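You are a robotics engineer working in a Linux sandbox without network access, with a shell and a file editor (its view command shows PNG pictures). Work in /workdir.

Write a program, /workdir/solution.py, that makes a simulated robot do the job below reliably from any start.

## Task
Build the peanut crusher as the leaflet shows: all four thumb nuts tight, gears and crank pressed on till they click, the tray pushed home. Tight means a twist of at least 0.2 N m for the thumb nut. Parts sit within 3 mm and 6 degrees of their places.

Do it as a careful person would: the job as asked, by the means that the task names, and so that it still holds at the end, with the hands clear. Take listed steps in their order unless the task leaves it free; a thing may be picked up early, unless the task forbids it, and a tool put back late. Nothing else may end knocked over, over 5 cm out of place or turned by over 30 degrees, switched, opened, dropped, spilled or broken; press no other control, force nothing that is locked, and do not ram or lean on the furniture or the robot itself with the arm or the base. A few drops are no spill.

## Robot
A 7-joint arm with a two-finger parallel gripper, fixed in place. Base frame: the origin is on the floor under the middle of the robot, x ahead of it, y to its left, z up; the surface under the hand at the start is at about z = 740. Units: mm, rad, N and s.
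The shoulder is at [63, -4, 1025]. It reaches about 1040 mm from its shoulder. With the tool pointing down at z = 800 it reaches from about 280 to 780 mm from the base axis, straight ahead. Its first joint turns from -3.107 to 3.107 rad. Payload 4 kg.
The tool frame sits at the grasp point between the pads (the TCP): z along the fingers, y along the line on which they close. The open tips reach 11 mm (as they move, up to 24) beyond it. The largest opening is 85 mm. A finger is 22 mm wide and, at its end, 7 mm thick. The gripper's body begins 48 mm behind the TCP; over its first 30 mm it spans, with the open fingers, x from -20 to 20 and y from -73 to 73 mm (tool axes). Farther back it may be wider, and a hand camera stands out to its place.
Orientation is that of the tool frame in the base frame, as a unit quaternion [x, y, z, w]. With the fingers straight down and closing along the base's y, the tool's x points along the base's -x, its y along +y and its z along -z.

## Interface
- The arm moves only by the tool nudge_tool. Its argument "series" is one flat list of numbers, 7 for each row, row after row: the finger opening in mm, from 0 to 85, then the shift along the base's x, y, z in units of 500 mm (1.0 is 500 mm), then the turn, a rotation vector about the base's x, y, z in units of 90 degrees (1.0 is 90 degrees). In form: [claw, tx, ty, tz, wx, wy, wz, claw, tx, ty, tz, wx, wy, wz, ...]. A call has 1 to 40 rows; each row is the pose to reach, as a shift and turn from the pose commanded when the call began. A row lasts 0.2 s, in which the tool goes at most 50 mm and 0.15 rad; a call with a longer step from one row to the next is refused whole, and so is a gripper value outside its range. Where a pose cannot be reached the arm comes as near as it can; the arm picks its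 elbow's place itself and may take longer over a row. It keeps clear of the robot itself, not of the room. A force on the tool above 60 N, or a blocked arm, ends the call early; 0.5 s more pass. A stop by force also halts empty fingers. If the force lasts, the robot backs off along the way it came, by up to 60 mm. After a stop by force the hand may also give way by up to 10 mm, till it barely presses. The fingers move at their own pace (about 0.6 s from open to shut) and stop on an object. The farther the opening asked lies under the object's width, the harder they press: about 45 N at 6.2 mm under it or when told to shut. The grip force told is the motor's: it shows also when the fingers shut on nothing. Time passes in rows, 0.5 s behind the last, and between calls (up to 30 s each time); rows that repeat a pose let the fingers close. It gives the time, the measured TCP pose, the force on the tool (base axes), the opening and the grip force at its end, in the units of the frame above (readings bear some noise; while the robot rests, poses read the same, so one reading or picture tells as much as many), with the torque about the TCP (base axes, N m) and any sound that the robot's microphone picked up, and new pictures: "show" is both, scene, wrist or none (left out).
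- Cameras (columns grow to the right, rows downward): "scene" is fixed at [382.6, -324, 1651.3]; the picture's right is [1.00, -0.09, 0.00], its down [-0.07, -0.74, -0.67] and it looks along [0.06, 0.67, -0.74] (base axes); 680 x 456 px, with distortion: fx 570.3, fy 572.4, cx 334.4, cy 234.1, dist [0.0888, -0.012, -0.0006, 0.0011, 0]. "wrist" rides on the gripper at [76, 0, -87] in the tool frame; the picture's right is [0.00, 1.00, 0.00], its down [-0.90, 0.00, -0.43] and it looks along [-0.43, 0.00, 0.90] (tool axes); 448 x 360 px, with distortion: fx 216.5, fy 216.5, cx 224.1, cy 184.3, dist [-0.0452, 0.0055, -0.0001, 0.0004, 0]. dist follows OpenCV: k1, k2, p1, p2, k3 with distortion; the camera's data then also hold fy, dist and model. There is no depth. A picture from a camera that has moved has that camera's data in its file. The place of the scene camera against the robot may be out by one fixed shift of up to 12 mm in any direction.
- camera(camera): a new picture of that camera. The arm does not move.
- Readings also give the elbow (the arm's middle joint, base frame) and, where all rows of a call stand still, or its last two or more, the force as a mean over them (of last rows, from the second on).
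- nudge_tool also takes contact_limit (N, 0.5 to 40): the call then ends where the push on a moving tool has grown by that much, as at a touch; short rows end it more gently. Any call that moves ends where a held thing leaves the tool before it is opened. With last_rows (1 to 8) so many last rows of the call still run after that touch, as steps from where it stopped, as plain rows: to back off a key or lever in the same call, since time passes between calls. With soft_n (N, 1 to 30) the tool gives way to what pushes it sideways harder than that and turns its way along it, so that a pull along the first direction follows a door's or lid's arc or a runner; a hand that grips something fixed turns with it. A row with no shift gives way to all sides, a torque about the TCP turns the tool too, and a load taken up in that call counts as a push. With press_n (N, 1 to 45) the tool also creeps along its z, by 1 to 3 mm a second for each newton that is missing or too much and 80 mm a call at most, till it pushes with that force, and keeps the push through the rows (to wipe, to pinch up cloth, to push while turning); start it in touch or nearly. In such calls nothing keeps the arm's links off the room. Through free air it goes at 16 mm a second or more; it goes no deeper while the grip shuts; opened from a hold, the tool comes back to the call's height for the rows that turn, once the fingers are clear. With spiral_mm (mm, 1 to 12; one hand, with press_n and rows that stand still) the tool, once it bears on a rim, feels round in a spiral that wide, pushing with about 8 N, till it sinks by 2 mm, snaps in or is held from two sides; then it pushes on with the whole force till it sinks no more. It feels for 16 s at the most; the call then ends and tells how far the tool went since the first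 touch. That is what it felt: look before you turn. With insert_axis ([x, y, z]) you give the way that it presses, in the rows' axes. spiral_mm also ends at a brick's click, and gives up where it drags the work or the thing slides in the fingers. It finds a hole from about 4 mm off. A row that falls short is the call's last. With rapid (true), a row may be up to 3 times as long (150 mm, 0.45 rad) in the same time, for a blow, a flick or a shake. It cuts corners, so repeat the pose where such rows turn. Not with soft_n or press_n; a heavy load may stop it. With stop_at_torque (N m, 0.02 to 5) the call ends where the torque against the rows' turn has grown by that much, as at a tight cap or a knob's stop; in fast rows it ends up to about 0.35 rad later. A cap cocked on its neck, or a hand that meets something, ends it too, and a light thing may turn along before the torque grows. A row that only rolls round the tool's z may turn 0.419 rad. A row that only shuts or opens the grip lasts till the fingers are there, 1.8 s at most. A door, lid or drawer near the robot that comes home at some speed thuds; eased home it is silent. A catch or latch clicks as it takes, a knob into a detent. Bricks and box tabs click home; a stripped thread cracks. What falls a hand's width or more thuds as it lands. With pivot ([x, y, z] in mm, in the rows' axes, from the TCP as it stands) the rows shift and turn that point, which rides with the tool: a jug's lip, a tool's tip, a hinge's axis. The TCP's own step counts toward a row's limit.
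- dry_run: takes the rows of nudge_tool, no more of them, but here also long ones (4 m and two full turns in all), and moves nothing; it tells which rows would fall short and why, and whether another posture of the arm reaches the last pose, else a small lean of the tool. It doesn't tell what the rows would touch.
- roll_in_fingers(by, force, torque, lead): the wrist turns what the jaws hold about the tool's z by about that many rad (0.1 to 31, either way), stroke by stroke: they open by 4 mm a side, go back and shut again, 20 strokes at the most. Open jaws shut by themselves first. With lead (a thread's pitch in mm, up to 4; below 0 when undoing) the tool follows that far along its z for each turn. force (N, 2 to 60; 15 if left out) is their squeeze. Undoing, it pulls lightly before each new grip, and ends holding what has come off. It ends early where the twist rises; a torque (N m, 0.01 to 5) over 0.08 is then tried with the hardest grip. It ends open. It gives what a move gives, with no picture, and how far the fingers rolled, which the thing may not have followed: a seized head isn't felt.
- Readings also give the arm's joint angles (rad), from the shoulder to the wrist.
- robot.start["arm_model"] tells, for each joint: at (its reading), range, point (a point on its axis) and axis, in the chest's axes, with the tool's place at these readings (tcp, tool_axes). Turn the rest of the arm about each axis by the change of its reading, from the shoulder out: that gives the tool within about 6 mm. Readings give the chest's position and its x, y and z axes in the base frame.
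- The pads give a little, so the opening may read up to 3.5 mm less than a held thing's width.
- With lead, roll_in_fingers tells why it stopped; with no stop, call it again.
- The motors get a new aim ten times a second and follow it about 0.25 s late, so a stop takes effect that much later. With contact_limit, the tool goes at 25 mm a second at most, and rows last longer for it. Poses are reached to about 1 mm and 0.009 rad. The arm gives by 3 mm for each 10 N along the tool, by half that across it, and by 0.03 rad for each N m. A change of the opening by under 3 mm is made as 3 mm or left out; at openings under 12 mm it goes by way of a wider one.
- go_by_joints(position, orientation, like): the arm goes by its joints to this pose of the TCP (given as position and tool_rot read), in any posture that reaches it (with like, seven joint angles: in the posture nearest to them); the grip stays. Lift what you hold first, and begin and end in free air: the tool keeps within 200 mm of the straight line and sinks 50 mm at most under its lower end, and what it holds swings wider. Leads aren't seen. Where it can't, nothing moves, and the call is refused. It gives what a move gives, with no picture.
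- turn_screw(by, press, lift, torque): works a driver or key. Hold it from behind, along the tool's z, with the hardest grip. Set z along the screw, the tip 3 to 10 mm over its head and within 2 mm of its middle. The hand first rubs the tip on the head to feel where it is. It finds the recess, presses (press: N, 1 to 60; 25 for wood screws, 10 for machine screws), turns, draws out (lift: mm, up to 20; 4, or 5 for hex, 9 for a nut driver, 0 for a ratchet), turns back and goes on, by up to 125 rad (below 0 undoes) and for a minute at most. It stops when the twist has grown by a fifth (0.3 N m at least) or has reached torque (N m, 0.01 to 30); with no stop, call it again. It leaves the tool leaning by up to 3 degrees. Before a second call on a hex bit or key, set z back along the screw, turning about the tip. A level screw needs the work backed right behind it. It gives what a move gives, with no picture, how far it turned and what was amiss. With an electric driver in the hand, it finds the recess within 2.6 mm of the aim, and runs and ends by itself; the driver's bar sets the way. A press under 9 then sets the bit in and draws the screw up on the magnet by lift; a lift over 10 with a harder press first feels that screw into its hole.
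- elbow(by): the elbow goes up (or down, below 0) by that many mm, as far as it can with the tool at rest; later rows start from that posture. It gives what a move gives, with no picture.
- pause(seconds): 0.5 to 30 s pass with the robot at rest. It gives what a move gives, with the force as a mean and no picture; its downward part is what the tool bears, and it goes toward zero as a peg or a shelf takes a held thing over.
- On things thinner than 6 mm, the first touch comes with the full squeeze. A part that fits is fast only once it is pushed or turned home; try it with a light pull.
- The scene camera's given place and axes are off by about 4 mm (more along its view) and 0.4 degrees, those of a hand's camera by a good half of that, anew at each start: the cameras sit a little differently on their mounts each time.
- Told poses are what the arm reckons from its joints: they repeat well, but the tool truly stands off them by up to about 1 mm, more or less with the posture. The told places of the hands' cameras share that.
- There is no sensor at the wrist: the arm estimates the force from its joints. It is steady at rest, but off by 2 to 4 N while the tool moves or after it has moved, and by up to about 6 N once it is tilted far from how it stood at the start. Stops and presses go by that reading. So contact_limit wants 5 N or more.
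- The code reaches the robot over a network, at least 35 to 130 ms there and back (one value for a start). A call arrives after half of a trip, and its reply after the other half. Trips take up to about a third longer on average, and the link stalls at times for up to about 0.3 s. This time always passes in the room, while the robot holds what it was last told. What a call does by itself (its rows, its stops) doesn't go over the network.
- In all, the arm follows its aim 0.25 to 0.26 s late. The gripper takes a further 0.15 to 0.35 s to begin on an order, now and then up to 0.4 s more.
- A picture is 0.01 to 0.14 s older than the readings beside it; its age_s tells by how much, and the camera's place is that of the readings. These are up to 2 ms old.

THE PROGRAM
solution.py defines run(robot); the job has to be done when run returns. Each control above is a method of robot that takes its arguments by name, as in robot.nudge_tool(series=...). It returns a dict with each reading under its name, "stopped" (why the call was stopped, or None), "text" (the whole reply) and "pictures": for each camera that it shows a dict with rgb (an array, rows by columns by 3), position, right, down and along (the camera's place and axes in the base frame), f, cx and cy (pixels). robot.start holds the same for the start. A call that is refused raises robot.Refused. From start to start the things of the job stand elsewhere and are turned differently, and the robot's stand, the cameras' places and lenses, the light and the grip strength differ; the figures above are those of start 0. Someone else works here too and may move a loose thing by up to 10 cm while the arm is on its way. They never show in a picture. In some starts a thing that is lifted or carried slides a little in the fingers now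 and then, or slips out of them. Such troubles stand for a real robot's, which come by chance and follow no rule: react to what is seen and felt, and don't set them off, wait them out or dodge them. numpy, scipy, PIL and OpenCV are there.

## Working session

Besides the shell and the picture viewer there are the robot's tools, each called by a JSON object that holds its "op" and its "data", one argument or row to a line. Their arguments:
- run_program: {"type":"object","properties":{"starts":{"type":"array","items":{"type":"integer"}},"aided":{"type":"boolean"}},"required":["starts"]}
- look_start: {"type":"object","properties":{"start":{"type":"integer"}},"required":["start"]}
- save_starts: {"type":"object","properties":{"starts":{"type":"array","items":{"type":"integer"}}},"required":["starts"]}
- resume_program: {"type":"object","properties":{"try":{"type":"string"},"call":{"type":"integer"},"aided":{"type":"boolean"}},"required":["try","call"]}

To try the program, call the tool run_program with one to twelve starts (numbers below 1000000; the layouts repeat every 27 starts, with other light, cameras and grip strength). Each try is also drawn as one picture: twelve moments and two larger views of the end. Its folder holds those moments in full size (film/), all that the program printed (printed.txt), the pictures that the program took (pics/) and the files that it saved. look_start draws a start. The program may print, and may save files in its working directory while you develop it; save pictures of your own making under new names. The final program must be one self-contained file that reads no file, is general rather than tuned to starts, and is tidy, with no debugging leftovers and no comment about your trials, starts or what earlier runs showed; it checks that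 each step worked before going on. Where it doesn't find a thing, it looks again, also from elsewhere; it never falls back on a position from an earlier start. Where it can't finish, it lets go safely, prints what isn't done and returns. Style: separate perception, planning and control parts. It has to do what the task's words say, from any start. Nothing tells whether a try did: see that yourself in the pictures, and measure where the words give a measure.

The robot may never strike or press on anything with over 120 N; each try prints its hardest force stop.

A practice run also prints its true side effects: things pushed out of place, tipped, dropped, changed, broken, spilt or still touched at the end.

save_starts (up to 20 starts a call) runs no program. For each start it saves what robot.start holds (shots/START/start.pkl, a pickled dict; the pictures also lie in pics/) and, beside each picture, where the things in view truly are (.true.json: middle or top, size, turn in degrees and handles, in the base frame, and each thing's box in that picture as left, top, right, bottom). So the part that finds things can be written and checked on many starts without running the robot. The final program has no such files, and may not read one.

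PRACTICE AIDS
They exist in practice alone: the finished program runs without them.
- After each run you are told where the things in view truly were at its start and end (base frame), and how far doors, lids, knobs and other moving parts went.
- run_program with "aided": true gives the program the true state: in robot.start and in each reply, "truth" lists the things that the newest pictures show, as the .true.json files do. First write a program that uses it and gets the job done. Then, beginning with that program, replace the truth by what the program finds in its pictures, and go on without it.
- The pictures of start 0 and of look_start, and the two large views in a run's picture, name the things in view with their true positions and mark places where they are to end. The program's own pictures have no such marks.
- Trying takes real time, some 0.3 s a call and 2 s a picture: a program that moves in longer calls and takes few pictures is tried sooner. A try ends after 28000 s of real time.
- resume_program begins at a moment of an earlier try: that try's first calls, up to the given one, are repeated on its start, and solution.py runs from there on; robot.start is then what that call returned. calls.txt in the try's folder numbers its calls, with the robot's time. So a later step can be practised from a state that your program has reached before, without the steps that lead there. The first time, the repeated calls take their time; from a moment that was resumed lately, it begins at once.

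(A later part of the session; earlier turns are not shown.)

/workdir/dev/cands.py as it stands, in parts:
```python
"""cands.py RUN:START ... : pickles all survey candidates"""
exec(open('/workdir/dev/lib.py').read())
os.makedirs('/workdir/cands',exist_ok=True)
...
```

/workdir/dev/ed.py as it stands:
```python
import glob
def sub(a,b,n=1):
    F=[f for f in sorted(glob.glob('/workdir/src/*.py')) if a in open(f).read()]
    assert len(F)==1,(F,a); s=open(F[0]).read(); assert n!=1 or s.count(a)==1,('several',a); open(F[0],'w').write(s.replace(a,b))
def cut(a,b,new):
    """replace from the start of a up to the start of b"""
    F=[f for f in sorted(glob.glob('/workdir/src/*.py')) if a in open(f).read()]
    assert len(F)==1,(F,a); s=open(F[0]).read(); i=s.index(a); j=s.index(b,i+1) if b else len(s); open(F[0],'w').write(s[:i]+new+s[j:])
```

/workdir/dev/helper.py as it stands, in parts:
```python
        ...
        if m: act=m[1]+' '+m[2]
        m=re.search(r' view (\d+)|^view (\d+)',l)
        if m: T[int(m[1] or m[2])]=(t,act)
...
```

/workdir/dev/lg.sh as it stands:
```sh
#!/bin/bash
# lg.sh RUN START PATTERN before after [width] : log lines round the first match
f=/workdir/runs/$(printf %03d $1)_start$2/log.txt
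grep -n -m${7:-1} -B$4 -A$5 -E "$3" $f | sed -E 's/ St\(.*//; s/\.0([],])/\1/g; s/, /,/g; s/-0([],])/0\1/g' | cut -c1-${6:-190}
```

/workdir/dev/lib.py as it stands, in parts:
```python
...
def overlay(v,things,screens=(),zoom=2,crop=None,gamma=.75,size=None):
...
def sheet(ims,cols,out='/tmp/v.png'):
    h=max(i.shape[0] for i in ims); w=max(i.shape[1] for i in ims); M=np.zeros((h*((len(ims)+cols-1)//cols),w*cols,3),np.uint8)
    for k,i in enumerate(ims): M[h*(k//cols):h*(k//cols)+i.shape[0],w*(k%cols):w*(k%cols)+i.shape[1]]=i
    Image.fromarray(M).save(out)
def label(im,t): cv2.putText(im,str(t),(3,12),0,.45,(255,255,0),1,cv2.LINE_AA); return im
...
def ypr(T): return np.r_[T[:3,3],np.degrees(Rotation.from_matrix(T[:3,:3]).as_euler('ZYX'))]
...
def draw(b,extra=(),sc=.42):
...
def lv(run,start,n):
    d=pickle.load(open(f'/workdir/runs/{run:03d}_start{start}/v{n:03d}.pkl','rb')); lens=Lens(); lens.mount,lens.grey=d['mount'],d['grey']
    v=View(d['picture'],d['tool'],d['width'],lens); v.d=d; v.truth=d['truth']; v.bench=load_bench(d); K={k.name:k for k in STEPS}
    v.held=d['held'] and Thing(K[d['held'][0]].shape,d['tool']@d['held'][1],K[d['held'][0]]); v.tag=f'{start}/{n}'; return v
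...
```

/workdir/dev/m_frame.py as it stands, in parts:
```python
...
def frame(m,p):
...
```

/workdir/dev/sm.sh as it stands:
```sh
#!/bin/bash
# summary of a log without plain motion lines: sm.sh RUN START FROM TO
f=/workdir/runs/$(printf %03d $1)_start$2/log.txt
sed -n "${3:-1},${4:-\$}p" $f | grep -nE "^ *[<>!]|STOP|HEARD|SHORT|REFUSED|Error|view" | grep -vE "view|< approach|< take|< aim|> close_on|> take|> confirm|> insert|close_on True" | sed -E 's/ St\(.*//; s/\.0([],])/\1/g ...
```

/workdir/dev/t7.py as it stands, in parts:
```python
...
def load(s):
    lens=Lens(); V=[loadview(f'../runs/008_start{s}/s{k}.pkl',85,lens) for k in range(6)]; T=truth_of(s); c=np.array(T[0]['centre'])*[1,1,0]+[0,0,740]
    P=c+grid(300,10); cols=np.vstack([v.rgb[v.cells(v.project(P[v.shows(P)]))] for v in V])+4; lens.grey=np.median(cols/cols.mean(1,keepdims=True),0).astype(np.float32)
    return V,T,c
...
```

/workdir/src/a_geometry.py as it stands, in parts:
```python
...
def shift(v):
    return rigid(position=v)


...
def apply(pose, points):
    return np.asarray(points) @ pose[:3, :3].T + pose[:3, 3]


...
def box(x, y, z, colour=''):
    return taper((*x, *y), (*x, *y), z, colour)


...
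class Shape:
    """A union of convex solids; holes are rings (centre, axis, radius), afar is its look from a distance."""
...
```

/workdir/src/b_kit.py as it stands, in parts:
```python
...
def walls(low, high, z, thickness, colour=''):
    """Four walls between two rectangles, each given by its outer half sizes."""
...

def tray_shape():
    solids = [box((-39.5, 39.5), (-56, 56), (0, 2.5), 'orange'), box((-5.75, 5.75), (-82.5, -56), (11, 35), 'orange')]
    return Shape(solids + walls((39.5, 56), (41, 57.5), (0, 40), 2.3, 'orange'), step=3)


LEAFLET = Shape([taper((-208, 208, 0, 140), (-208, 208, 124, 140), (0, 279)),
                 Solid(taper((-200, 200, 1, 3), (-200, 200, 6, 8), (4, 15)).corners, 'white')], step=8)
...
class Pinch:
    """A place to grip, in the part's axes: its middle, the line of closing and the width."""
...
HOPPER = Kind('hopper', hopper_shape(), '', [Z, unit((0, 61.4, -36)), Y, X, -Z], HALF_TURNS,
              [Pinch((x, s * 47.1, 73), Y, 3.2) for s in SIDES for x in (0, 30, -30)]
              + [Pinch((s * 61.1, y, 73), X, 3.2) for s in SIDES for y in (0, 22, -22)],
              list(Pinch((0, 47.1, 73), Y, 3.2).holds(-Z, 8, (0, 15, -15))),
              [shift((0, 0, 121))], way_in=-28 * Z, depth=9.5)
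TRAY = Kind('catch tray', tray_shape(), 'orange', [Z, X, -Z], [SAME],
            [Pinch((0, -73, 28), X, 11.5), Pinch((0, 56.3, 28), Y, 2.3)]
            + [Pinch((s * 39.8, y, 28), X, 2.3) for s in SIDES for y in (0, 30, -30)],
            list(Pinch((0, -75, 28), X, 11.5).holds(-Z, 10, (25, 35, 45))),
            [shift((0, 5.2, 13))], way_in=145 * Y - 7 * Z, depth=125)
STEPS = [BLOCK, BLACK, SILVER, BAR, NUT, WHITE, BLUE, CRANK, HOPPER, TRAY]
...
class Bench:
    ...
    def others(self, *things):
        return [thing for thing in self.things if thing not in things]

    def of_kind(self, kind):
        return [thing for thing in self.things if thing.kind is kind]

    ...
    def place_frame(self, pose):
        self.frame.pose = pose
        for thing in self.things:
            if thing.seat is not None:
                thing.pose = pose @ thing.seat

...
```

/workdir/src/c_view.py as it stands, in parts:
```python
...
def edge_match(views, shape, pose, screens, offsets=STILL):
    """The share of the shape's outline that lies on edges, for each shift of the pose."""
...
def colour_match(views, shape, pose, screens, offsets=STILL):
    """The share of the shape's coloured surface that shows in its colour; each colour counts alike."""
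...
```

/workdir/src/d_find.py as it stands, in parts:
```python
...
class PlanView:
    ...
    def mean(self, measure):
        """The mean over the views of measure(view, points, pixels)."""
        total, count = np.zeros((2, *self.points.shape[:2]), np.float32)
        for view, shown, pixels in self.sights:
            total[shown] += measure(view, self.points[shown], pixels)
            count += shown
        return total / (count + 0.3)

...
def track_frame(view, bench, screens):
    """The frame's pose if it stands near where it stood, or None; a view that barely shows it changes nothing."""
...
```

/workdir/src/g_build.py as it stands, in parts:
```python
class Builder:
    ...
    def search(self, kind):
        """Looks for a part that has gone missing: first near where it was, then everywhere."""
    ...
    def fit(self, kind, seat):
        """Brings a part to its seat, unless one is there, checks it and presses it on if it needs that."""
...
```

```bash
cd /workdir/dev; for s in 132 129; do n=$(grep -n "> fit catch" ../runs/028_start$s/log.txt | head -1 | cut -d: -f1); ./sm.sh 28 $s $n '$' 130 | head -48; echo; done
```

```text
1:> fit catch tray [0,5.2,13,0,0,0]
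9: < sight [835.6,69.4,740.3,-43.5,0,0.1] q 0.66 moved [-0.2,-0.6,0.2]  yaw -44.0 err [-1,-1.7,0.3]
19: #390 t1484 4r o4 d[-0.1,-0.1,73.9] err[-1,-0.1,0.4] p[780,11.9,889.3] F[-1.4,0.9,0.3] w4.0 STOP r 4: the held thing left the t
20: ! insert Setback a part slipped out of the fingers
21:! fit Setback a part slipped out of the fingers
22:> search catch tray
31: < find_parts [catch tray@[800.3,64.1,780.3,115.7,0,-180]] 
39:> fit catch tray [0,5.2,13,0,0,0]
40: > set_aside catch tray@[800.2,63.6,781,115.5,0,180]
41: < plan_shift None 
42: ! set_aside Impasse can't get hold of a catch tray
43:! fit Impasse can't get hold of a catch tray
44:> retire

1:> fit catch tray [0,5.2,13,0,0,0]
2: > set_aside catch tray@[721.4,42.6,740.1,136.8,0,0]
3: < plan_shift Move(catch tray@[721.4,42.6,740.1,136.8,0,0]
5: < plan_shift Move(catch tray@[721.4,42.6,740.1,136.8,0,0]
9: < sight [724.6,44.6,740.4,139.3,0,0] q 0.68 moved [2.8,2.4,0.3]  yaw 138.0 err [1.7,1.1,0.4]
10: < plan_shift Move(catch tray@[724.6,44.6,740.4,139.3,0,0]
19: > put_down
22: < track_grip [-0.4,-56.3,39.3,-179.8,-0.4,-180] q 0.68 slid [-0.02,0.03,-2.93] [0,0.4,0.2]
23: #386 t1472 9r o0 d[0.9,0.3,-37] err[0.6,0.2,7.2] {'contact_limit': 6} p[709.7,-13.3,782.4] F[-2.8,1.3,1.1] w2.8 STOP r 9: touc
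26: > set_aside catch tray@[690.2,39.5,740,-160.7,0,0]
27: < plan_shift Move(catch tray@[690.2,39.5,740,-160.7,0,0]
29: < plan_shift Move(catch tray@[690.2,39.5,740,-160.7,0,0]
32: < sight [689.2,39.1,740.6,-160.4,0,-0.1] q 0.64 moved [-1.1,-0.5,0.6]  yaw -160.0 err [0,-0.2,0.6]
33: < plan_shift Move(catch tray@[689.2,39.1,740.6,-160.4,0,-0.1]
42: > put_down
45: < track_grip [1.2,-56.2,42.1,-179.9,-1.2,179.7] q 0.62 slid [0.95,0.06,-0.72] [0.2,1.2,0.1]
46: #397 t1488 8r o0 d[-0.2,0.1,-34] err[0.8,-0.3,5.4] {'contact_limit': 6} p[709.1,-13.8,783.8] F[-0.8,0,-1.1] w2.8 STOP r 8: tou
49: > set_aside catch tray@[690.7,39.2,740.1,-160.4,0,-0.1]
50: < plan_shift Move(catch tray@[690.7,39.2,740.1,-160.4,0,-0.1]
52: < plan_shift Move(catch tray@[690.7,39.2,740.1,-160.4,0,-0.1]
55: < sight [690,39.3,740.6,-160.3,0,-0.1] q 0.65 moved [-0.7,0.1,0.5]  yaw -160.0 err [-0.2,0,0.6]
56: < plan_shift Move(catch tray@[690,39.3,740.6,-160.3,0,-0.1]
65: > put_down
68: < track_grip [1.6,-56.4,39.5,-179.9,-0.1,179.8] q 0.67 slid [1.76,-0.1,-2.73] [0.2,0,0.1]
69: #408 t1505 9r o0 d[-1.5,-0.5,-36.8] err[0.8,0.1,7] {'contact_limit': 6} p[708,-14.1,782.7] F[-2.8,0.2,-0.5] w2.8 STOP r 9: tou
72: > set_aside catch tray@[690.5,39.6,740.1,-160.3,0,-0.1]
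73: < plan_shift Move(catch tray@[690.5,39.6,740.1,-160.3,0,-0.1]
75: < plan_shift Move(catch tray@[690.5,39.6,740.1,-160.3,0,-0.1]
78: < sight [689.2,39,740.6,-160.4,0.1,-0.2] q 0.67 moved [-1.3,-0.6,0.4]  yaw -160.0 err [0,-0.2,0.6]
79: < plan_shift Move(catch tray@[689.2,39,740.6,-160.4,0.1,-0.2]
88: > put_down
91: < track_grip [1,-56.4,42.1,-179.9,-1,179.5] q 0.62 slid [0.72,-0.07,-0.4] [0.5,0.9,0.1]
92: #419 t1521 8r o0 d[-0.2,0.3,-33.8] err[0.7,0.2,4.8] {'contact_limit': 6} p[709,-13.4,783.4] F[-2.1,2.2,1] w2.8 STOP r 8: touch
95: > set_aside catch tray@[690.3,39.6,740.2,-160.4,0.1,-0.2]
96: < plan_shift Move(catch tray@[690.3,39.6,740.2,-160.4,0.1,-0.2]
98: < plan_shift Move(catch tray@[690.3,39.6,740.2,-160.4,0.1,-0.2]
101: < sight [689.8,39.5,740.8,-160.3,0.1,-0.2] q 0.68 moved [-0.5,-0.1,0.6]  yaw -160.0 err [-0.4,-0.8,0.9]
102: < plan_shift Move(catch tray@[689.8,39.5,740.8,-160.3,0.1,-0.2]
111: > put_down
114: < track_grip [1.7,-56.4,39.4,-179.9,-0.7,179.8] q 0.69 slid [2.4,-0.1,-3.05] [0.2,0.6,0.1]
115: #430 t1538 9r o0 d[-1.1,-0.4,-36.8] err[1,-0.2,7.1] {'contact_limit': 6} p[708.5,-14.3,782.8] F[-0.9,3.2,3.2] w2.8 STOP r 9: 
118: > set_aside catch tray@[691.1,39.4,740.3,-160.3,0.1,-0.2]
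119: < plan_shift Move(catch tray@[691.1,39.4,740.3,-160.3,0.1,-0.2]
121: < plan_shift Move(catch tray@[691.1,39.4,740.3,-160.3,0.1,-0.2]
124: < sight [689.9,39.2,740.6,-160.7,0.1,-0.2] q 0.70 moved [-1.2,-0.2,0.4]  yaw -161.0 err [0.7,-0.1,0.7]
125: < plan_shift Move(catch tray@[689.9,39.2,740.6,-160.7,0.1,-0.2]
134: > put_down
137: < track_grip [1.6,-56.2,39.9,-179.9,-0.6,179.7] q 0.70 slid [1.39,0.09,-2.37] [0.3,0.5,0.1]
```

View /workdir/runs/028_start128/film.png

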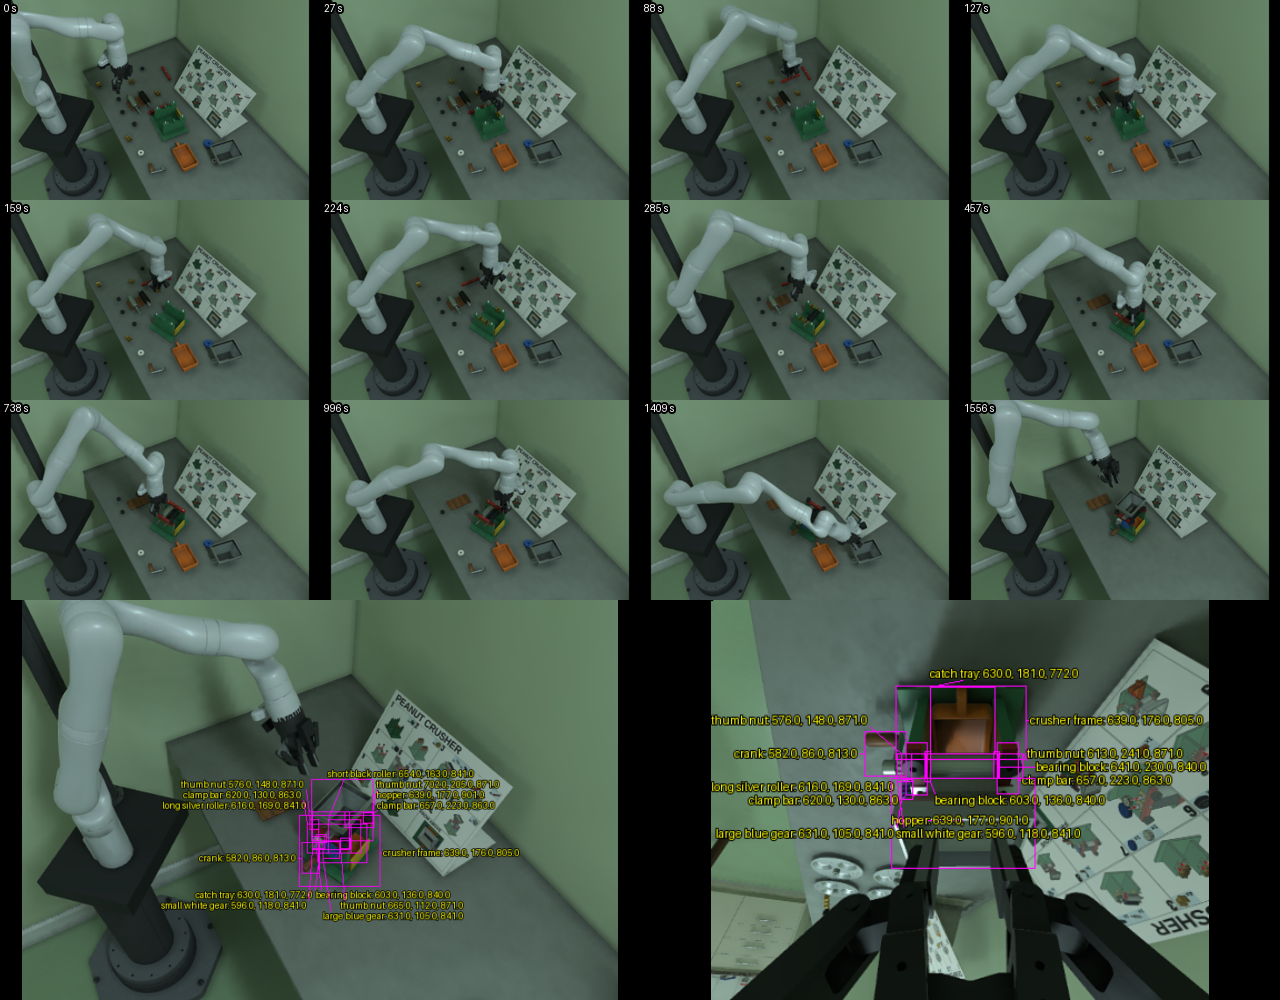

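```bash
cd /workdir/dev; ./lg.sh 28 132 "left the tool" 7 0 170 2 | sed -E 's/ q\[[^]]*\]//'; echo; ./lg.sh 28 129 "left the tool" 8 0 170 2 | sed -E 's/ q\[[^]]*\]//'; echo;  ./lg.sh 28 130 "does not go in" 9 0 190 | sed -E 's/ q\[[^]]*\]//'; echo; ./lg.sh 28 133 "tray is not at its seat" 32 0 150 | grep -v JOINTS| sed -E 's/ q\[[^]]*\]//'
```

```text
147-   #82 t162 3r o39 d[2.3,-1.2,-40] err[-0.1,-0.8,0.3]  p[166,363.3,798.9] F[-0.4,0.3,1.6] w39.2
148-   #83 t164 5r o39 d[0,0.2,-30.1] err[-0.2,0.3,0] {'contact_limit': 10} p[165.9,364.4,768.6] F[-0.9,-0.3,2.9] w39.2
149-   #84 t166 4r o14 d[0,0,0] err[-0.1,0.3,0.1]  p[166,364.5,768.7] F[-1.1,-0.8,2.6] w20.9
150-  < close_on True (0.0s) 
151-  #85 t167 3r o14 d[0.1,-0.1,30] err[-0.1,-0.1,0]  p[166,364,798.6] F[-0.3,-1.6,-0.8] w20.9
152- < take Move(bearing block@[166.1,364.1,740.3,2.5,0,0]
153- > insert
154:  #86 t169 22r o14 d[459.9,-261.9,121.7] err[-350.4,269.9,-107.5]  p[275.6,372.1,812.8] F[-1.9,-0.1,1.1] w10.4 STOP stopped in row 5: 
--
680-   #386 t1478 3r o30 d[10.7,12.1,-36.1] err[-0.1,-0.1,-0.5]  p[772.3,2.8,811.7] F[-1.9,0.2,1.4] w29.9
681-   #387 t1480 5r o30 d[8.8,9.2,-27.1] err[0.3,0.2,0.2] {'contact_limit': 10} p[781.5,12.3,785.2] F[-2.3,-0.3,1.6] w29.9
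682-   #388 t1482 4r o4 d[0,0,0] err[0.2,0.1,0.2]  p[781.4,12.2,785.3] F[-2.5,-0.3,1.6] w11.9
683-  < close_on True (0.0s) 
684-  #389 t1483 3r o4 d[-0.1,-0.1,29.9] err[-0.2,-0.1,0]  p[781,12,815] F[-0.4,0.3,-0.8] w11.9
685- < take Move(catch tray@[835.6,69.4,740.3,-43.5,0,0.1]
686- > insert
687:  #390 t1484 4r o4 d[-0.1,-0.1,73.9] err[-1,-0.1,0.4]  p[780,11.9,889.3] F[-1.4,0.9,0.3] w4.0 STOP stopped in row 4: the held thing left the

922-    < sight [691.6,39.6,740.9,-159.9,0.2,-0.4] (0.8s) q 0.66 moved [1.5,-0.4,0.4] TRUE [687,51,760] yaw -160.0 err [0.3,0.1,0.9]
923-    < plan_shift Move(catch tray@[691.6,39.6,740.9,-159.9,0.2,-0.4]
924-   < approach Move(catch tray@[691.6,39.6,740.9,-159.9,0.2,-0.4]
925-   > close_on catch tray@[691.6,39.6,740.9,-159.9,0.2,-0.4]
926-    #501 t1643 3r o20 d[2.2,0.1,-39.7] err[0.1,-0.1,-0.3]  p[711.1,-13.9,812.5] F[-0.7,0.1,1.2] w20.0
927-    #502 t1645 5r o20 d[-0.1,0.2,-29.9] err[-0.1,-0.1,0.3] {'contact_limit': 10} p[710.8,-13.7,783.1] F[-1,2.3,-0.1] w20.0
928-    #503 t1647 4r o0 d[0,0,0] err[-0.1,-0.2,0.2]  p[710.8,-13.8,783.1] F[-1.3,2.3,0] w2.8
929-   < close_on True (0.0s) 
930:   #504 t1648 3r o0 d[0,0.1,29.9] err[-0.6,0.2,0.2]  p[710.3,-13.4,813] F[-1,1.3,0.3] w0.0 STOP stopped in row 3: the held thing left t
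--
1023-    < sight [690.2,39,740.5,-160.2,0.1,-0.1] (0.7s) q 0.71 moved [-0.9,0,0.4] TRUE [686,51,760] yaw -160.0 err [-0.1,-0.3,0.5]
1024-    < plan_shift Move(catch tray@[690.2,39,740.5,-160.2,0.1,-0.1]
1025-   < approach Move(catch tray@[690.2,39,740.5,-160.2,0.1,-0.1]
1026-   > close_on catch tray@[690.2,39,740.5,-160.2,0.1,-0.1]
1027-    #551 t1745 3r o20 d[-1,0,-39.7] err[0.3,0.6,0.1]  p[709.5,-13.6,812.8] F[-0.9,-0.2,-0.9] w20.0
1028-    #552 t1747 5r o20 d[-0.1,-0.1,-30] err[-0.3,0.3,-0.2] {'contact_limit': 10} p[708.9,-13.8,782.5] F[-0.6,0.9,1.7] w20.0
1029-    #553 t1749 4r o0 d[0,0,0] err[0,-0.1,-0.2]  p[709.1,-14.2,782.5] F[-1.7,2.8,0.9] w2.8
1030-   < close_on True (0.0s) 
1031:   #554 t1750 4r o0 d[0.1,0,30.1] err[0,-0.3,-0.1]  p[709.2,-14.4,812.6] F[-0.8,0.8,-0.2] w0.0 STOP stopped in row 4: the held thing left the 

768-  #443 t1536 8r o4 d[-0.1,0,-208.4] err[-0.3,0.5,0.4]  p[418,193.1,805.3] F[1.9,-0.2,0.7] w12.1
769-   view 78
770-   < track_grip [-54.2,0.1,73.5,-90,0,155.9] (0.1s) q 0.60 slid [-1.03,0.12,-0.16] [0,-0.9,0]
771-   < track_frame [637.1,190.5,740.2,-90.6,0,-0.1] (1.8s) q 0.00 TRUE [636,189,805] yaw -91.0 err [1.1,1.6,0.7]
772-  < aim
773-  #445 t1541 3r o4 d[15.8,-0.3,-0.3] err[0,0.1,-0.5]  p[434,192.5,804.2] F[2.1,-0.2,0] w12.1
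774-  #446 t1542 18r o4 d[67.9,-0.7,-3.3] err[-65.9,1,2.7] {'contact_limit': 8} p[436,192.7,804] F[0.8,-0.1,0.6] w12.1 STOP stopped in row 3: the force on the t
775-  #447 t1560 3r o4 d[0,0,0] err[1.6,-3.7,-3.4] {'press_n': 11,'spiral_mm': 4} p[437.6,189,800.6] F[-5.7,-0.6,1.8] w12.3
776-  #448 t1561 3r o4 d[-11.8,0.1,0.6] err[4.4,-0.4,-0.7]  p[430.2,188.7,800.5] F[2.3,-1.2,1] w12.1
777: ! insert Setback the catch tray does not go in

732-   view 80
733-   < sight [511.5,-449.7,740,-87.4,0,0.1] (0.9s) q 0.68 moved [-1.5,0.5,-0.1] TRUE [500,-450,760] yaw -88.0 err [-1,-0.3,0]
734-  < approach Move(catch tray@[511.5,-449.7,740,-87.4,0,0.1]
735-  > close_on catch tray@[511.5,-449.7,740,-87.4,0,0.1]
736-   #401 t1516 3r o30 d[15.4,0.6,-36.4] err[0.4,0.4,-0.1]  p[420.2,-453.5,811.8] F[-0.2,-1,0] w30.0
737-   #402 t1518 5r o30 d[12.6,0.5,-27.2] err[0.6,0.3,0.3] {'contact_limit': 10} p[433.1,-453,785] F[-1.3,-0.6,0.7] w30.0 q[-1.1,0.8,-0.1,1.6,-0.6,0.
738-   #403 t1520 4r o4 d[0,0,0] err[0.4,0.3,0.3]  p[433,-453,785.1] F[-1,-0.6,0.8] w11.9
739-  < close_on True (0.0s) 
740-  #404 t1521 3r o4 d[-0.2,-0.1,29.9] err[-0.2,0.3,-0.3]  p[432.3,-453,814.4] F[-0.6,-1.8,-1.1] w11.9
741- < take Move(catch tray@[511.5,-449.7,740,-87.4,0,0.1]
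742- > insert
743-  #405 t1523 6r o4 d[-0.2,0.3,149] err[0.1,0.2,0.5]  p[432.4,-452.8,964.2] F[0.4,-1.7,-2.9] w11.9
749-  #411 t1539 8r o4 d[0,0,-200.1] err[-0.4,-0.4,-0.1]  p[511.5,-51.3,804.8] F[1.1,2,-0.1] w11.9
750-   view 81
751-   < track_grip [-53.4,0.2,75,-90,0,155.3] (0.1s) q 0.58 slid [-1.32,0.19,0.82] [0,-0.3,0]
752-   < track_frame [523.8,-269.4,740.1,-176.9,0,0] (1.6s) q 0.00 TRUE [523,-268,805] yaw -176.0 err [0.9,-1.4,0.6]
753-  < aim
754-  #413 t1544 3r o4 d[0.8,-15.2,0.2] err[0.3,0.2,0.4]  p[513,-66,805.4] F[0.2,-0.9,0] w11.9
755-  #414 t1548 18r o4 d[3.6,-65.9,-3.2] err[-0.1,-0.1,0] {'contact_limit': 8} p[516.2,-132.1,801.9] F[0.8,1.5,0.3] w11.9 q[0.2,0.7,0.3,1.9,0.4,0.6,1
756-  #415 t1552 18r o4 d[3.6,-65.8,-3.2] err[-0.5,5.5,-0.1] {'contact_limit': 8} p[519.3,-192.4,798.6] F[-1.8,2.2,-0.4] w11.9 q[0.1,0.7,0.3,1.8,0.4,0
757-  #416 t1554 4r o30 d[0,0,0] err[0,0,0]  p[519.3,-192.4,798.6] F[-1.6,1.5,0.2] w29.2
758-  #417 t1556 5r o30 d[-1.9,29.1,63.6] err[0.3,0.6,0.6]  p[517.7,-162.7,862.8] F[-0.5,-0.4,0.6] w29.2
759- > confirm catch tray@[524.4,-272,752.6,-176.5,0.2,-0.1]
760-  view 82
761-  < track_frame [523,-270.1,740.3,-176.5,0,0] (19.1s) q 0.52 TRUE [523,-268,805] yaw -176.0 err [0,-2.1,0.8]
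762-  < seat_in_view None (0.0s) 
763: ! confirm Setback the catch tray is not at its seat
```

```bash
cd /workdir/dev; grep -h -B4 "seat_in_view" ../runs/028_start{128,130}/log.txt | grep -A3 "confirm catch" | cut -c1-170; cat > /tmp/t.py <<'EOF'
exec(open('/workdir/dev/lib.py').read())
import re
ims=[]
for s in (128,130,133):
    L=open(f'/workdir/runs/028_start{s}/log.txt').read().split('\n')
    i=[i for i,l in enumerate(L) if 'confirm catch' in l][0]; n=int(re.search(r'view (\d+)',L[i+1])[1]); v=lv(28,s,n); b=v.bench
    t=b.of_kind(TRAY)[0]; F=track_frame(v,b,[]); b.place_frame(F)
    p=fit([v],t.shape,t.pose,b.others(t),(5,5,.3,.01,.01,.05),reaches=(6,5,4,3,2,1.5)); print(s,ypr(inv(F)@p),edge_match([v],t.shape,p,b.others(t)),edge_match([v],t.shape,t.pose,b.others(t)),edge_match([v],b.crusher,F,[]))
    ims.append(overlay(v,b.things,b.things,1.35))
ims.append(overlay(v,[],[],1.35))
sheet(ims,2)
v=[lv(28,128,n) for n in range(6,10)]; last=lv(28,128,10); 
for x in v: x.lens=last.lens
F=last.bench.frame.pose
for y0 in (58,59,60,61,62,62.7,64):
    S=Shape([box((-43,43),(y0,68.5),(12,60),'yellow')],step=2); print(y0,edge_match(v,S,F,[last.bench.frame][:0]))
EOF
python3 /tmp/t.py
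```

```text
 > confirm catch tray@[641.8, 176.6, 753.5, -111.7, -0.0, 0.2]
  view 74
  < track_frame [639.3, 174.8, 740.2, -113.8, -0.0, -0.0] (18.6s) q 0.51 TRUE [639.0, 176.0, 805.0] yaw -112.0 err [0.3, -1.2, 0.7]
  < seat_in_view [0.0, 5.2, 13.0, 0.0, 0.0, 0.0] (0.0s) q 0.32 off [1.1, 0.8, -0.9] [0.2, -1.6, -0.2] TRUE [630.0, 181.0, 772.0] yaw -112.0 err [2.6, -3.2, 1.2]
--
 > confirm catch tray@[639.9, 190.1, 753.5, -90.7, 0.1, 0.1]
  view 82
  < track_frame [637.9, 188.5, 740.6, -90.8, -0.0, 0.0] (3.0s) q 0.57 TRUE [636.0, 189.0, 805.0] yaw -91.0 err [1.9, -0.5, 1.1]
  < seat_in_view [0.0, 5.2, 13.0, 0.0, 0.0, 0.0] (0.0s) q 0.37 off [1.9, 1.8, -0.3] [0.6, -2.0, -1.2] TRUE [627.0, 190.0, 772.0] yaw -91.0 err [3.6, -1.4, 1.6]
128 [-0.66  2.82 12.91  1.24 -1.01  0.66] [0.45] [0.27] [0.51]
130 [ 1.15  3.52 12.88 -1.34 -0.54  1.18] [0.48] [0.3] [0.57]
133 [ 1.24  4.79 12.99 -1.2  -0.29  0.02] [0.27] [0.24] [0.52]
58 [0.41]
59 [0.43]
60 [0.49]
61 [0.64]
62 [0.75]
62.7 [0.79]
64 [0.67]
```

View /tmp/v.png

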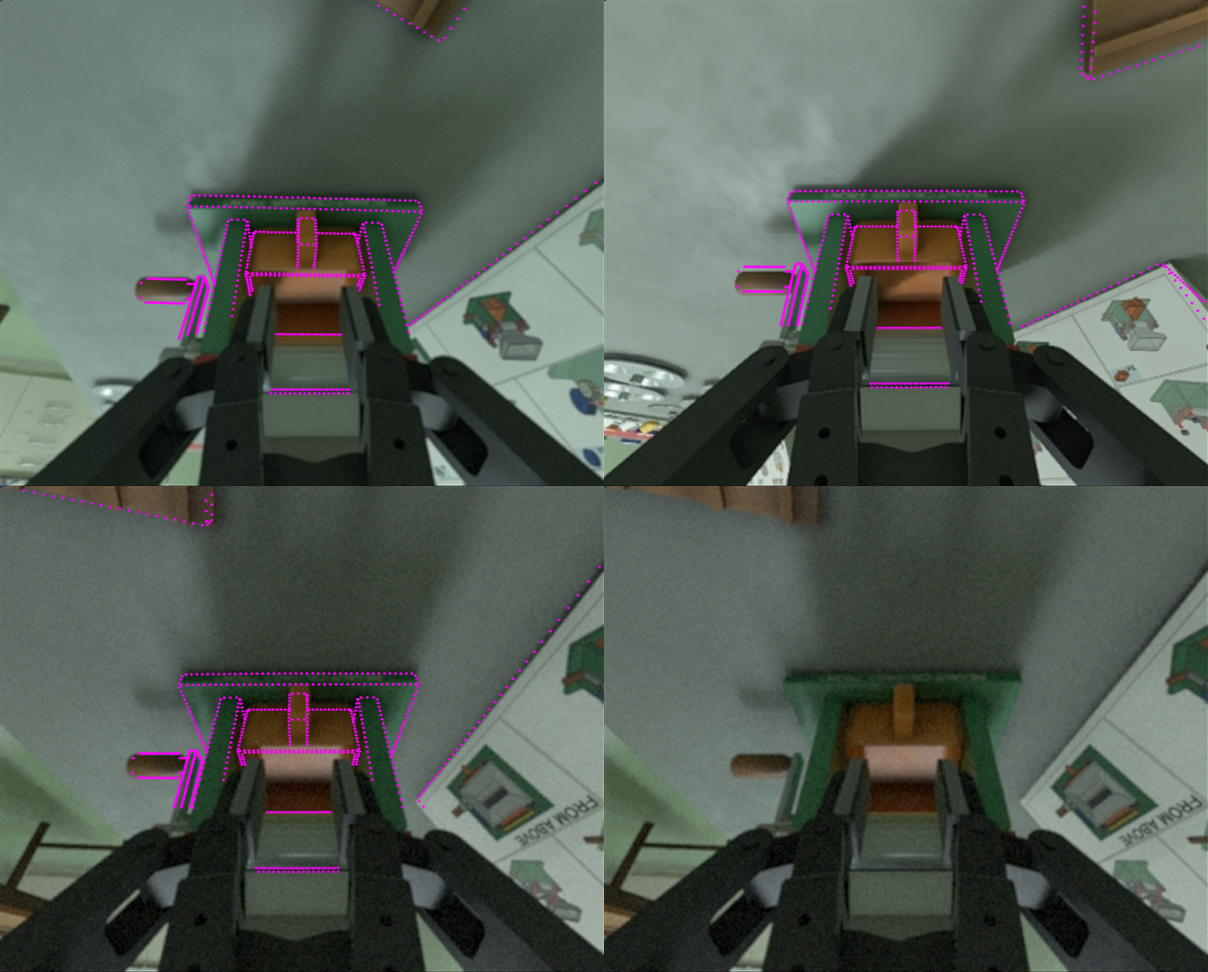

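```bash
cd /workdir/dev; cat > /tmp/t.py <<'EOF'
exec(open('/workdir/dev/lib.py').read())
import re
def views_of(run,starts):
    out=[]
    for s in starts:
        L=open(f'/workdir/runs/{run:03d}_start{s}/log.txt').read().split('\n'); k=0
        for i,l in enumerate(L):
            if '< sight' in l and ', 760.0]' in l and k<3: k+=1; out.append(lv(run,s,int(re.search(r'view (\d+)',L[i-1])[1])))
    return out
V=views_of(27,(124,125,126,127))+views_of(28,(128,129,130,132,133))
for t in V[0].truth:
    if t['name'] in('catch tray',): print(t)
def tray(a,b,inset,end,top=40,th=2.3):
    low=(a-inset,b-inset)
    return Shape([box((-low[0],low[0]),(-low[1],low[1]),(0,2.5),'orange'),box((-5.75,5.75),(-end,-56),(11,35),'orange')]+walls(low,(a,b),(0,top),th,'orange'),step=3)
for p in [(41,57.5,1.5,82.5),(41,58.5,1.5,82.5),(41,60,1.5,82.5),(42,58.5,2,82.5,40,3),(42,60,3,82.5,40,3),(41.5,58,2,82,40,3),(41.5,58,2,80,40,3)]:
    S=tray(*p); P=[fit([v],S,v.bench.of_kind(TRAY)[0].pose,reaches=(6,4,3,2,1.5,1.5)) for v in V]
    mid=[apply(inv(x),[t['centre'] for t in v.truth if t['name']=='catch tray'][0]) for x,v in zip(P,V)]
    print(p,np.mean([edge_match([v],S,x,[])[0] for v,x in zip(V,P)]).round(3),np.mean(mid,0),np.mean([x[2,3] for x in P]))
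EOF
python3 /tmp/t.py; for s in 128 130 133; do grep -B8 "confirm catch" ../runs/028_start$s/log.txt | grep contact_limit | tail -1 | sed -E 's/ q\[[^]]*\]//' | cut -c1-260; done; grep -n "" ../runs/028_start128/printed.txt | tail -3; ls ../runs/028_start128 | head -20
```

```text
{'name': 'catch tray', 'centre': [757.0, 166.0, 760.0], 'size': [82.0, 142.0, 40.0], 'yaw': -144.0, 'tilt': 0, 'foot_top_z': [740.0, 780.0]}
(41, 57.5, 1.5, 82.5) 0.618 [  0.29 -12.06  19.78] 740.2307261630671
(41, 58.5, 1.5, 82.5) 0.637 [  0.33 -12.29  19.87] 740.1378389664641
(41, 60, 1.5, 82.5) 0.632 [  0.37 -12.89  19.96] 740.0400803748985
(42, 58.5, 2, 82.5, 40, 3) 0.623 [  0.22 -12.37  20.12] 739.8952161431436
(42, 60, 3, 82.5, 40, 3) 0.628 [  0.37 -12.79  20.14] 739.8595077150641
(41.5, 58, 2, 82, 40, 3) 0.626 [  0.12 -12.14  19.9 ] 740.1075515905826
(41.5, 58, 2, 80, 40, 3) 0.616 [  0.15 -12.16  19.89] 740.1173710700991
  #423 t1529 17r o4 d[59.3, -23.6, -3.3] err[-5.1, 3.0, 0.3] {'contact_limit': 8} p[567.6, 206.1, 797.6] F[-2.0, 4.0, -0.2] w12.0 STOP stopped in row 17: the force on the tool changed by as much as was asked; t
  #476 t1628 18r o4 d[66.0, -0.6, -3.3] err[-5.5, -0.3, 0.2] {'contact_limit': 8} p[560.1, 190.6, 799.1] F[1.5, -0.3, 0.3] w12.1 STOP stopped in row 18: the force on the tool changed by as much as was asked; t
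  #415 t1552 18r o4 d[3.6, -65.8, -3.2] err[-0.5, 5.5, -0.1] {'contact_limit': 8} p[519.3, -192.4, 798.6] F[-1.8, 2.2, -0.4] w11.9 STOP stopped in row 18: the force on the tool changed by as much as was asked; t
1:The peanut crusher is built.
calls.txt
film
film.png
log.txt
pics
printed.txt
solution.py
start.pkl
v000.pkl
v001.pkl
v002.pkl
v003.pkl
v004.pkl
v005.pkl
v006.pkl
v007.pkl
v008.pkl
v009.pkl
v010.pkl
v011.pkl
```

```bash
cd /workdir/dev; python3 - <<'EOF'
from ed import *
cut("def tray_shape():","LEAFLET = ",'''def tray_shape():
    solids = [box((-39.5, 39.5), (-57, 57), (0, 2.5), 'orange'), box((-5.75, 5.75), (-83, -57), (11, 35), 'orange')]
    return Shape(solids + walls((39.5, 57), (41, 59), (0, 40), 2.6, 'orange'), step=3)


''')
sub("Pinch((0, 56.3, 28), Y, 2.3)]","Pinch((0, 57.2, 28), Y, 2.6)]")
sub("Pinch((s * 39.8, y, 28), X, 2.3)","Pinch((s * 39.4, y, 28), X, 2.6)")
sub("shift((0, 5.2, 13))","shift((0, 3.2, 12.5))")
sub("Pinch((0, -75, 28), X, 11.5).holds","Pinch((0, -76, 28), X, 11.5).holds")
EOF
cat > /tmp/t.py <<'EOF'
exec(open('/workdir/dev/lib.py').read())
import re
prev=None
for f in sorted(glob.glob('/workdir/runs/028_start129/v*.pkl'))[60:]:
    d=pickle.load(open(f,'rb')); c=[t['centre'] for t in d['truth'] if t['name']=='hopper']
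    if c and (prev is None or norm(np.subtract(c[0],prev))>2): print(f[-8:],d['call'],c[0])
    prev=c[0] if c else prev
for s in (128,130,133):
    L=open(f'/workdir/runs/028_start{s}/log.txt').read().split('\n')
    i=[i for i,l in enumerate(L) if 'confirm catch' in l][0]; n=int(re.search(r'view (\d+)',L[i+1])[1]); v=lv(28,s,n); b=v.bench
    t=b.of_kind(TRAY)[0]; t.seat=TRAY.seats[0]; b.of_kind(HOPPER); F=track_frame(v,b,[]); b.place_frame(F)
    p=fit([v],t.shape,t.pose,b.others(t),(1.5,1.5,1.5,.03,.03,.03)); print(s,ypr(F),ypr(inv(F)@p),edge_match([v],t.shape,p,b.others(t)),colour_match([v],t.shape,p,b.others(t)),edge_match([v],b.crusher,F,[]))
EOF
python3 /tmp/t.py; ./lg.sh 28 133 "crank was missed" 12 0 170 1 | sed -E 's/ q\[[^]]*\]//'; ./sm.sh 28 131 | tail -12
```

```text
v060.pkl 333 [801.0, -95.0, 780.0]
v066.pkl 370 [547.0, 202.0, 930.0]
v067.pkl 376 [528.0, 205.0, 903.0]
128 [ 639.3   175.86  740.21 -112.31    0.      0.  ] [-0.88  2.69 11.67  0.26  0.6  -0.51] [0.49] [0.74] [0.56]
130 [637.3  188.7  740.42 -90.63   0.    -0.01] [-0.45  3.22 12.33  0.12 -1.15  0.16] [0.53] [0.76] [0.59]
133 [ 523.03 -269.81  740.29 -176.66   -0.02   -0.  ] [-0.9   2.45 12.36  0.42 -0.11 -0.32] [0.49] [0.7] [0.56]
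539-    #298 t1246 JOINTS err[0.2,0.5,0.2] dq0.11  p[352.9,-519.9,810.8] F[-2,-0.4,0.6] w38.1
540-    #299 t1248 JOINTS err[0,0,0.2] dq0.02  p[395.9,-633.9,834.5] F[-0.7,0.6,-0.8] w38.1
541-    #300 t1249 JOINTS err[-0.1,0.1,0.1] dq0.02  p[401.2,-644.2,836.9] F[-0.7,1.7,0.9] w38.1
542-    view 58
543-    < sight [400.5,-639.2,750,-80.7,0,0] (0.7s) q 0.46 moved [-0.4,-0.8,0] 
544-    < plan_shift Move(crank@[400.5,-639.2,750,-80.7,0,0]
545-   < approach Move(crank@[400.5,-639.2,750,-80.7,0,0]
546-   > close_on crank@[400.5,-639.2,750,-80.7,0,0]
547-    #302 t1251 3r o38 d[1.1,-6.9,-39.4] err[0,0.2,0.3]  p[402.4,-650.9,797.7] F[0.6,0.9,1.1] w38.1
548-    #303 t1253 5r o38 d[0.8,-5.2,-29.6] err[1.5,0,13.1] {'contact_limit': 10} p[404.7,-656.2,780.9] F[-1.7,1.5,0.3] w38.1 STOP stopped in
549-    #304 t1254 5r o38 d[-2.8,12.2,68.9] err[0.2,0.3,-0.9]  p[402.1,-643.7,848.9] F[-0.5,0.3,0.9] w38.1
550-   < close_on False (0.0s) 
551:  ! take Setback the crank was missed
163: < track_frame [623.9,219.5,739.6,-106.8,0,0] q 0.72  yaw -107.0 err [0,0.5,0.1]
165:> fit bearing block [-50.5,18.7,88,0,0,0]
171: < sight [279.1,398.1,740.1,39.7,0,0] q 0.73 moved [0.6,1.2,0.1]  yaw -140.0 err [-0.8,-0.9,0.1]
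184: < track_grip [0.4,0.2,27.8,90.1,0,-179.4] q 0.75 slid [0.08,0.21,-0.73] [0,0.6,0.1]
185: < track_frame [623,218.8,740.2,-106.9,0,0] q 0.78  yaw -107.0 err [-1,-0.2,0.7]
193: < track_frame [622.8,218.9,740,-106.9,0,0] q 0.76  yaw -107.0 err [-1.1,-0.1,0.5]
195:> fit bearing block [-50.5,-18.7,88,0,0,0]
196: > set_aside bearing block@[521.1,440.9,750.8,-6.5,-90,56.5]
197: < plan_shift None 
198: ! set_aside Impasse can't get hold of a bearing block
199:! fit Impasse can't get hold of a bearing block
200:> retire
```

```bash
cd /workdir/dev; ./lg.sh 28 129 "view 66" 3 18 170 1 | sed -E 's/ q\[[^]]*\]//'; grep -n "view" ../runs/028_start131/log.txt | grep -v seat| tail -5 | tr '\n' ' '; cat > /tmp/t.py <<'EOF'
exec(open('/workdir/dev/lib.py').read())
ims=[]
for sp in [(28,129,66),(28,129,67),(28,133,58)]:
    v=lv(*sp); T=v.bench.things+([v.held] if v.held else []); ims.append(label(overlay(v,T,T,1.3),v.tag))
v=lv(28,131,len(glob.glob('/workdir/runs/028_start131/v*.pkl'))-1); ims.append(draw(v.bench,sc=.42))
sheet(ims,2)
EOF
python3 /tmp/t.py
```

```text
643- > insert
644-  #368 t1400 22r o0 d[-169.9,302.7,127.9] err[0,-0.1,0]  p[590.2,187.4,989.4] F[-3,-1.5,-0.1] w2.8
645-  #369 t1401 2r o0 d[0,0,-9] err[0.3,0.2,0.1]  p[590.5,187.7,980.5] F[-2.4,0.9,-0.4] w2.8
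646:   view 66
647-   < track_grip [-21.9,-46.5,87.7,-179.8,15.2,-179.5] (0.1s) q 0.75 slid [-0.56,0.61,-0.65] [-0.5,-0.2,0]
648-   < track_frame [535,203.7,740,-104.4,0,0] (12.5s) q 0.51 TRUE [545,201,805] yaw -106.0 err [-10,2.7,0.5]
649-  < aim
650-  #371 t1416 3r o0 d[-10,2.8,-15.9] err[-0.8,-0.2,0.1]  p[579.5,190.1,964.6] F[-1.5,2.7,-2.1] w2.8
651-  #372 t1417 6r o0 d[0.2,0,-16.5] err[0.3,-0.2,13.5] {'contact_limit': 8} p[580.6,190.1,961.5] F[-0.7,-0.5,0.8] w2.8 STOP stopped in 
652-  #373 t1430 3r o0 d[0,0,0] err[-1.6,1.8,-8.3] {'press_n': 11,'spiral_mm': 4} p[579,191.9,953.2] F[-0.4,-0.9,-0.8] w2.8 STOP stopped 
653-  #374 t1431 4r o21 d[0,0,0] err[0.3,0.4,0.1]  p[579.3,192.3,953.3] F[0.1,0.1,1.1] w20.7
654-  #375 t1433 5r o21 d[0.9,-17.4,67.8] err[-0.1,0,-0.1]  p[579.8,174.5,1020.9] F[-0.5,1.7,-0.8] w20.7
655- > confirm hopper@[528,203.8,866,-102.7,-0.8,-3.3]
656-  view 67
657-  < track_frame [526.9,205.9,740.6,-104.6,0,-0.1] (17.0s) q 0.58 TRUE [545,201,805] yaw -106.0 err [-18,4.9,1.1]
658-  < seat_in_view [0,0,121,0,0,0] (0.0s) q 0.80 off [1.6,1.3,1.7] [0.7,-1.1,0.2] TRUE [528,205,903] yaw -104.0 err [-0.9,0.9,-0.9]
659-> fit catch tray [0,5.2,13,0,0,0]
660- > set_aside catch tray@[721.4,42.6,740.1,136.8,0,0]
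661-  < plan_shift Move(catch tray@[721.4,42.6,740.1,136.8,0,0]
662-  > take catch tray@[721.4,42.6,740.1,136.8,0,0]
663-    < plan_shift Move(catch tray@[721.4,42.6,740.1,136.8,0,0]
664-    #377 t1454 JOINTS err[0.5,-0.4,-0.3] dq0.09  p[617.5,133.1,995.7] F[-1.7,0.8,0.2] w20.7
153:   view 21 162:  view 22 170:   view 23 183:   view 24 192:  view 25 
```

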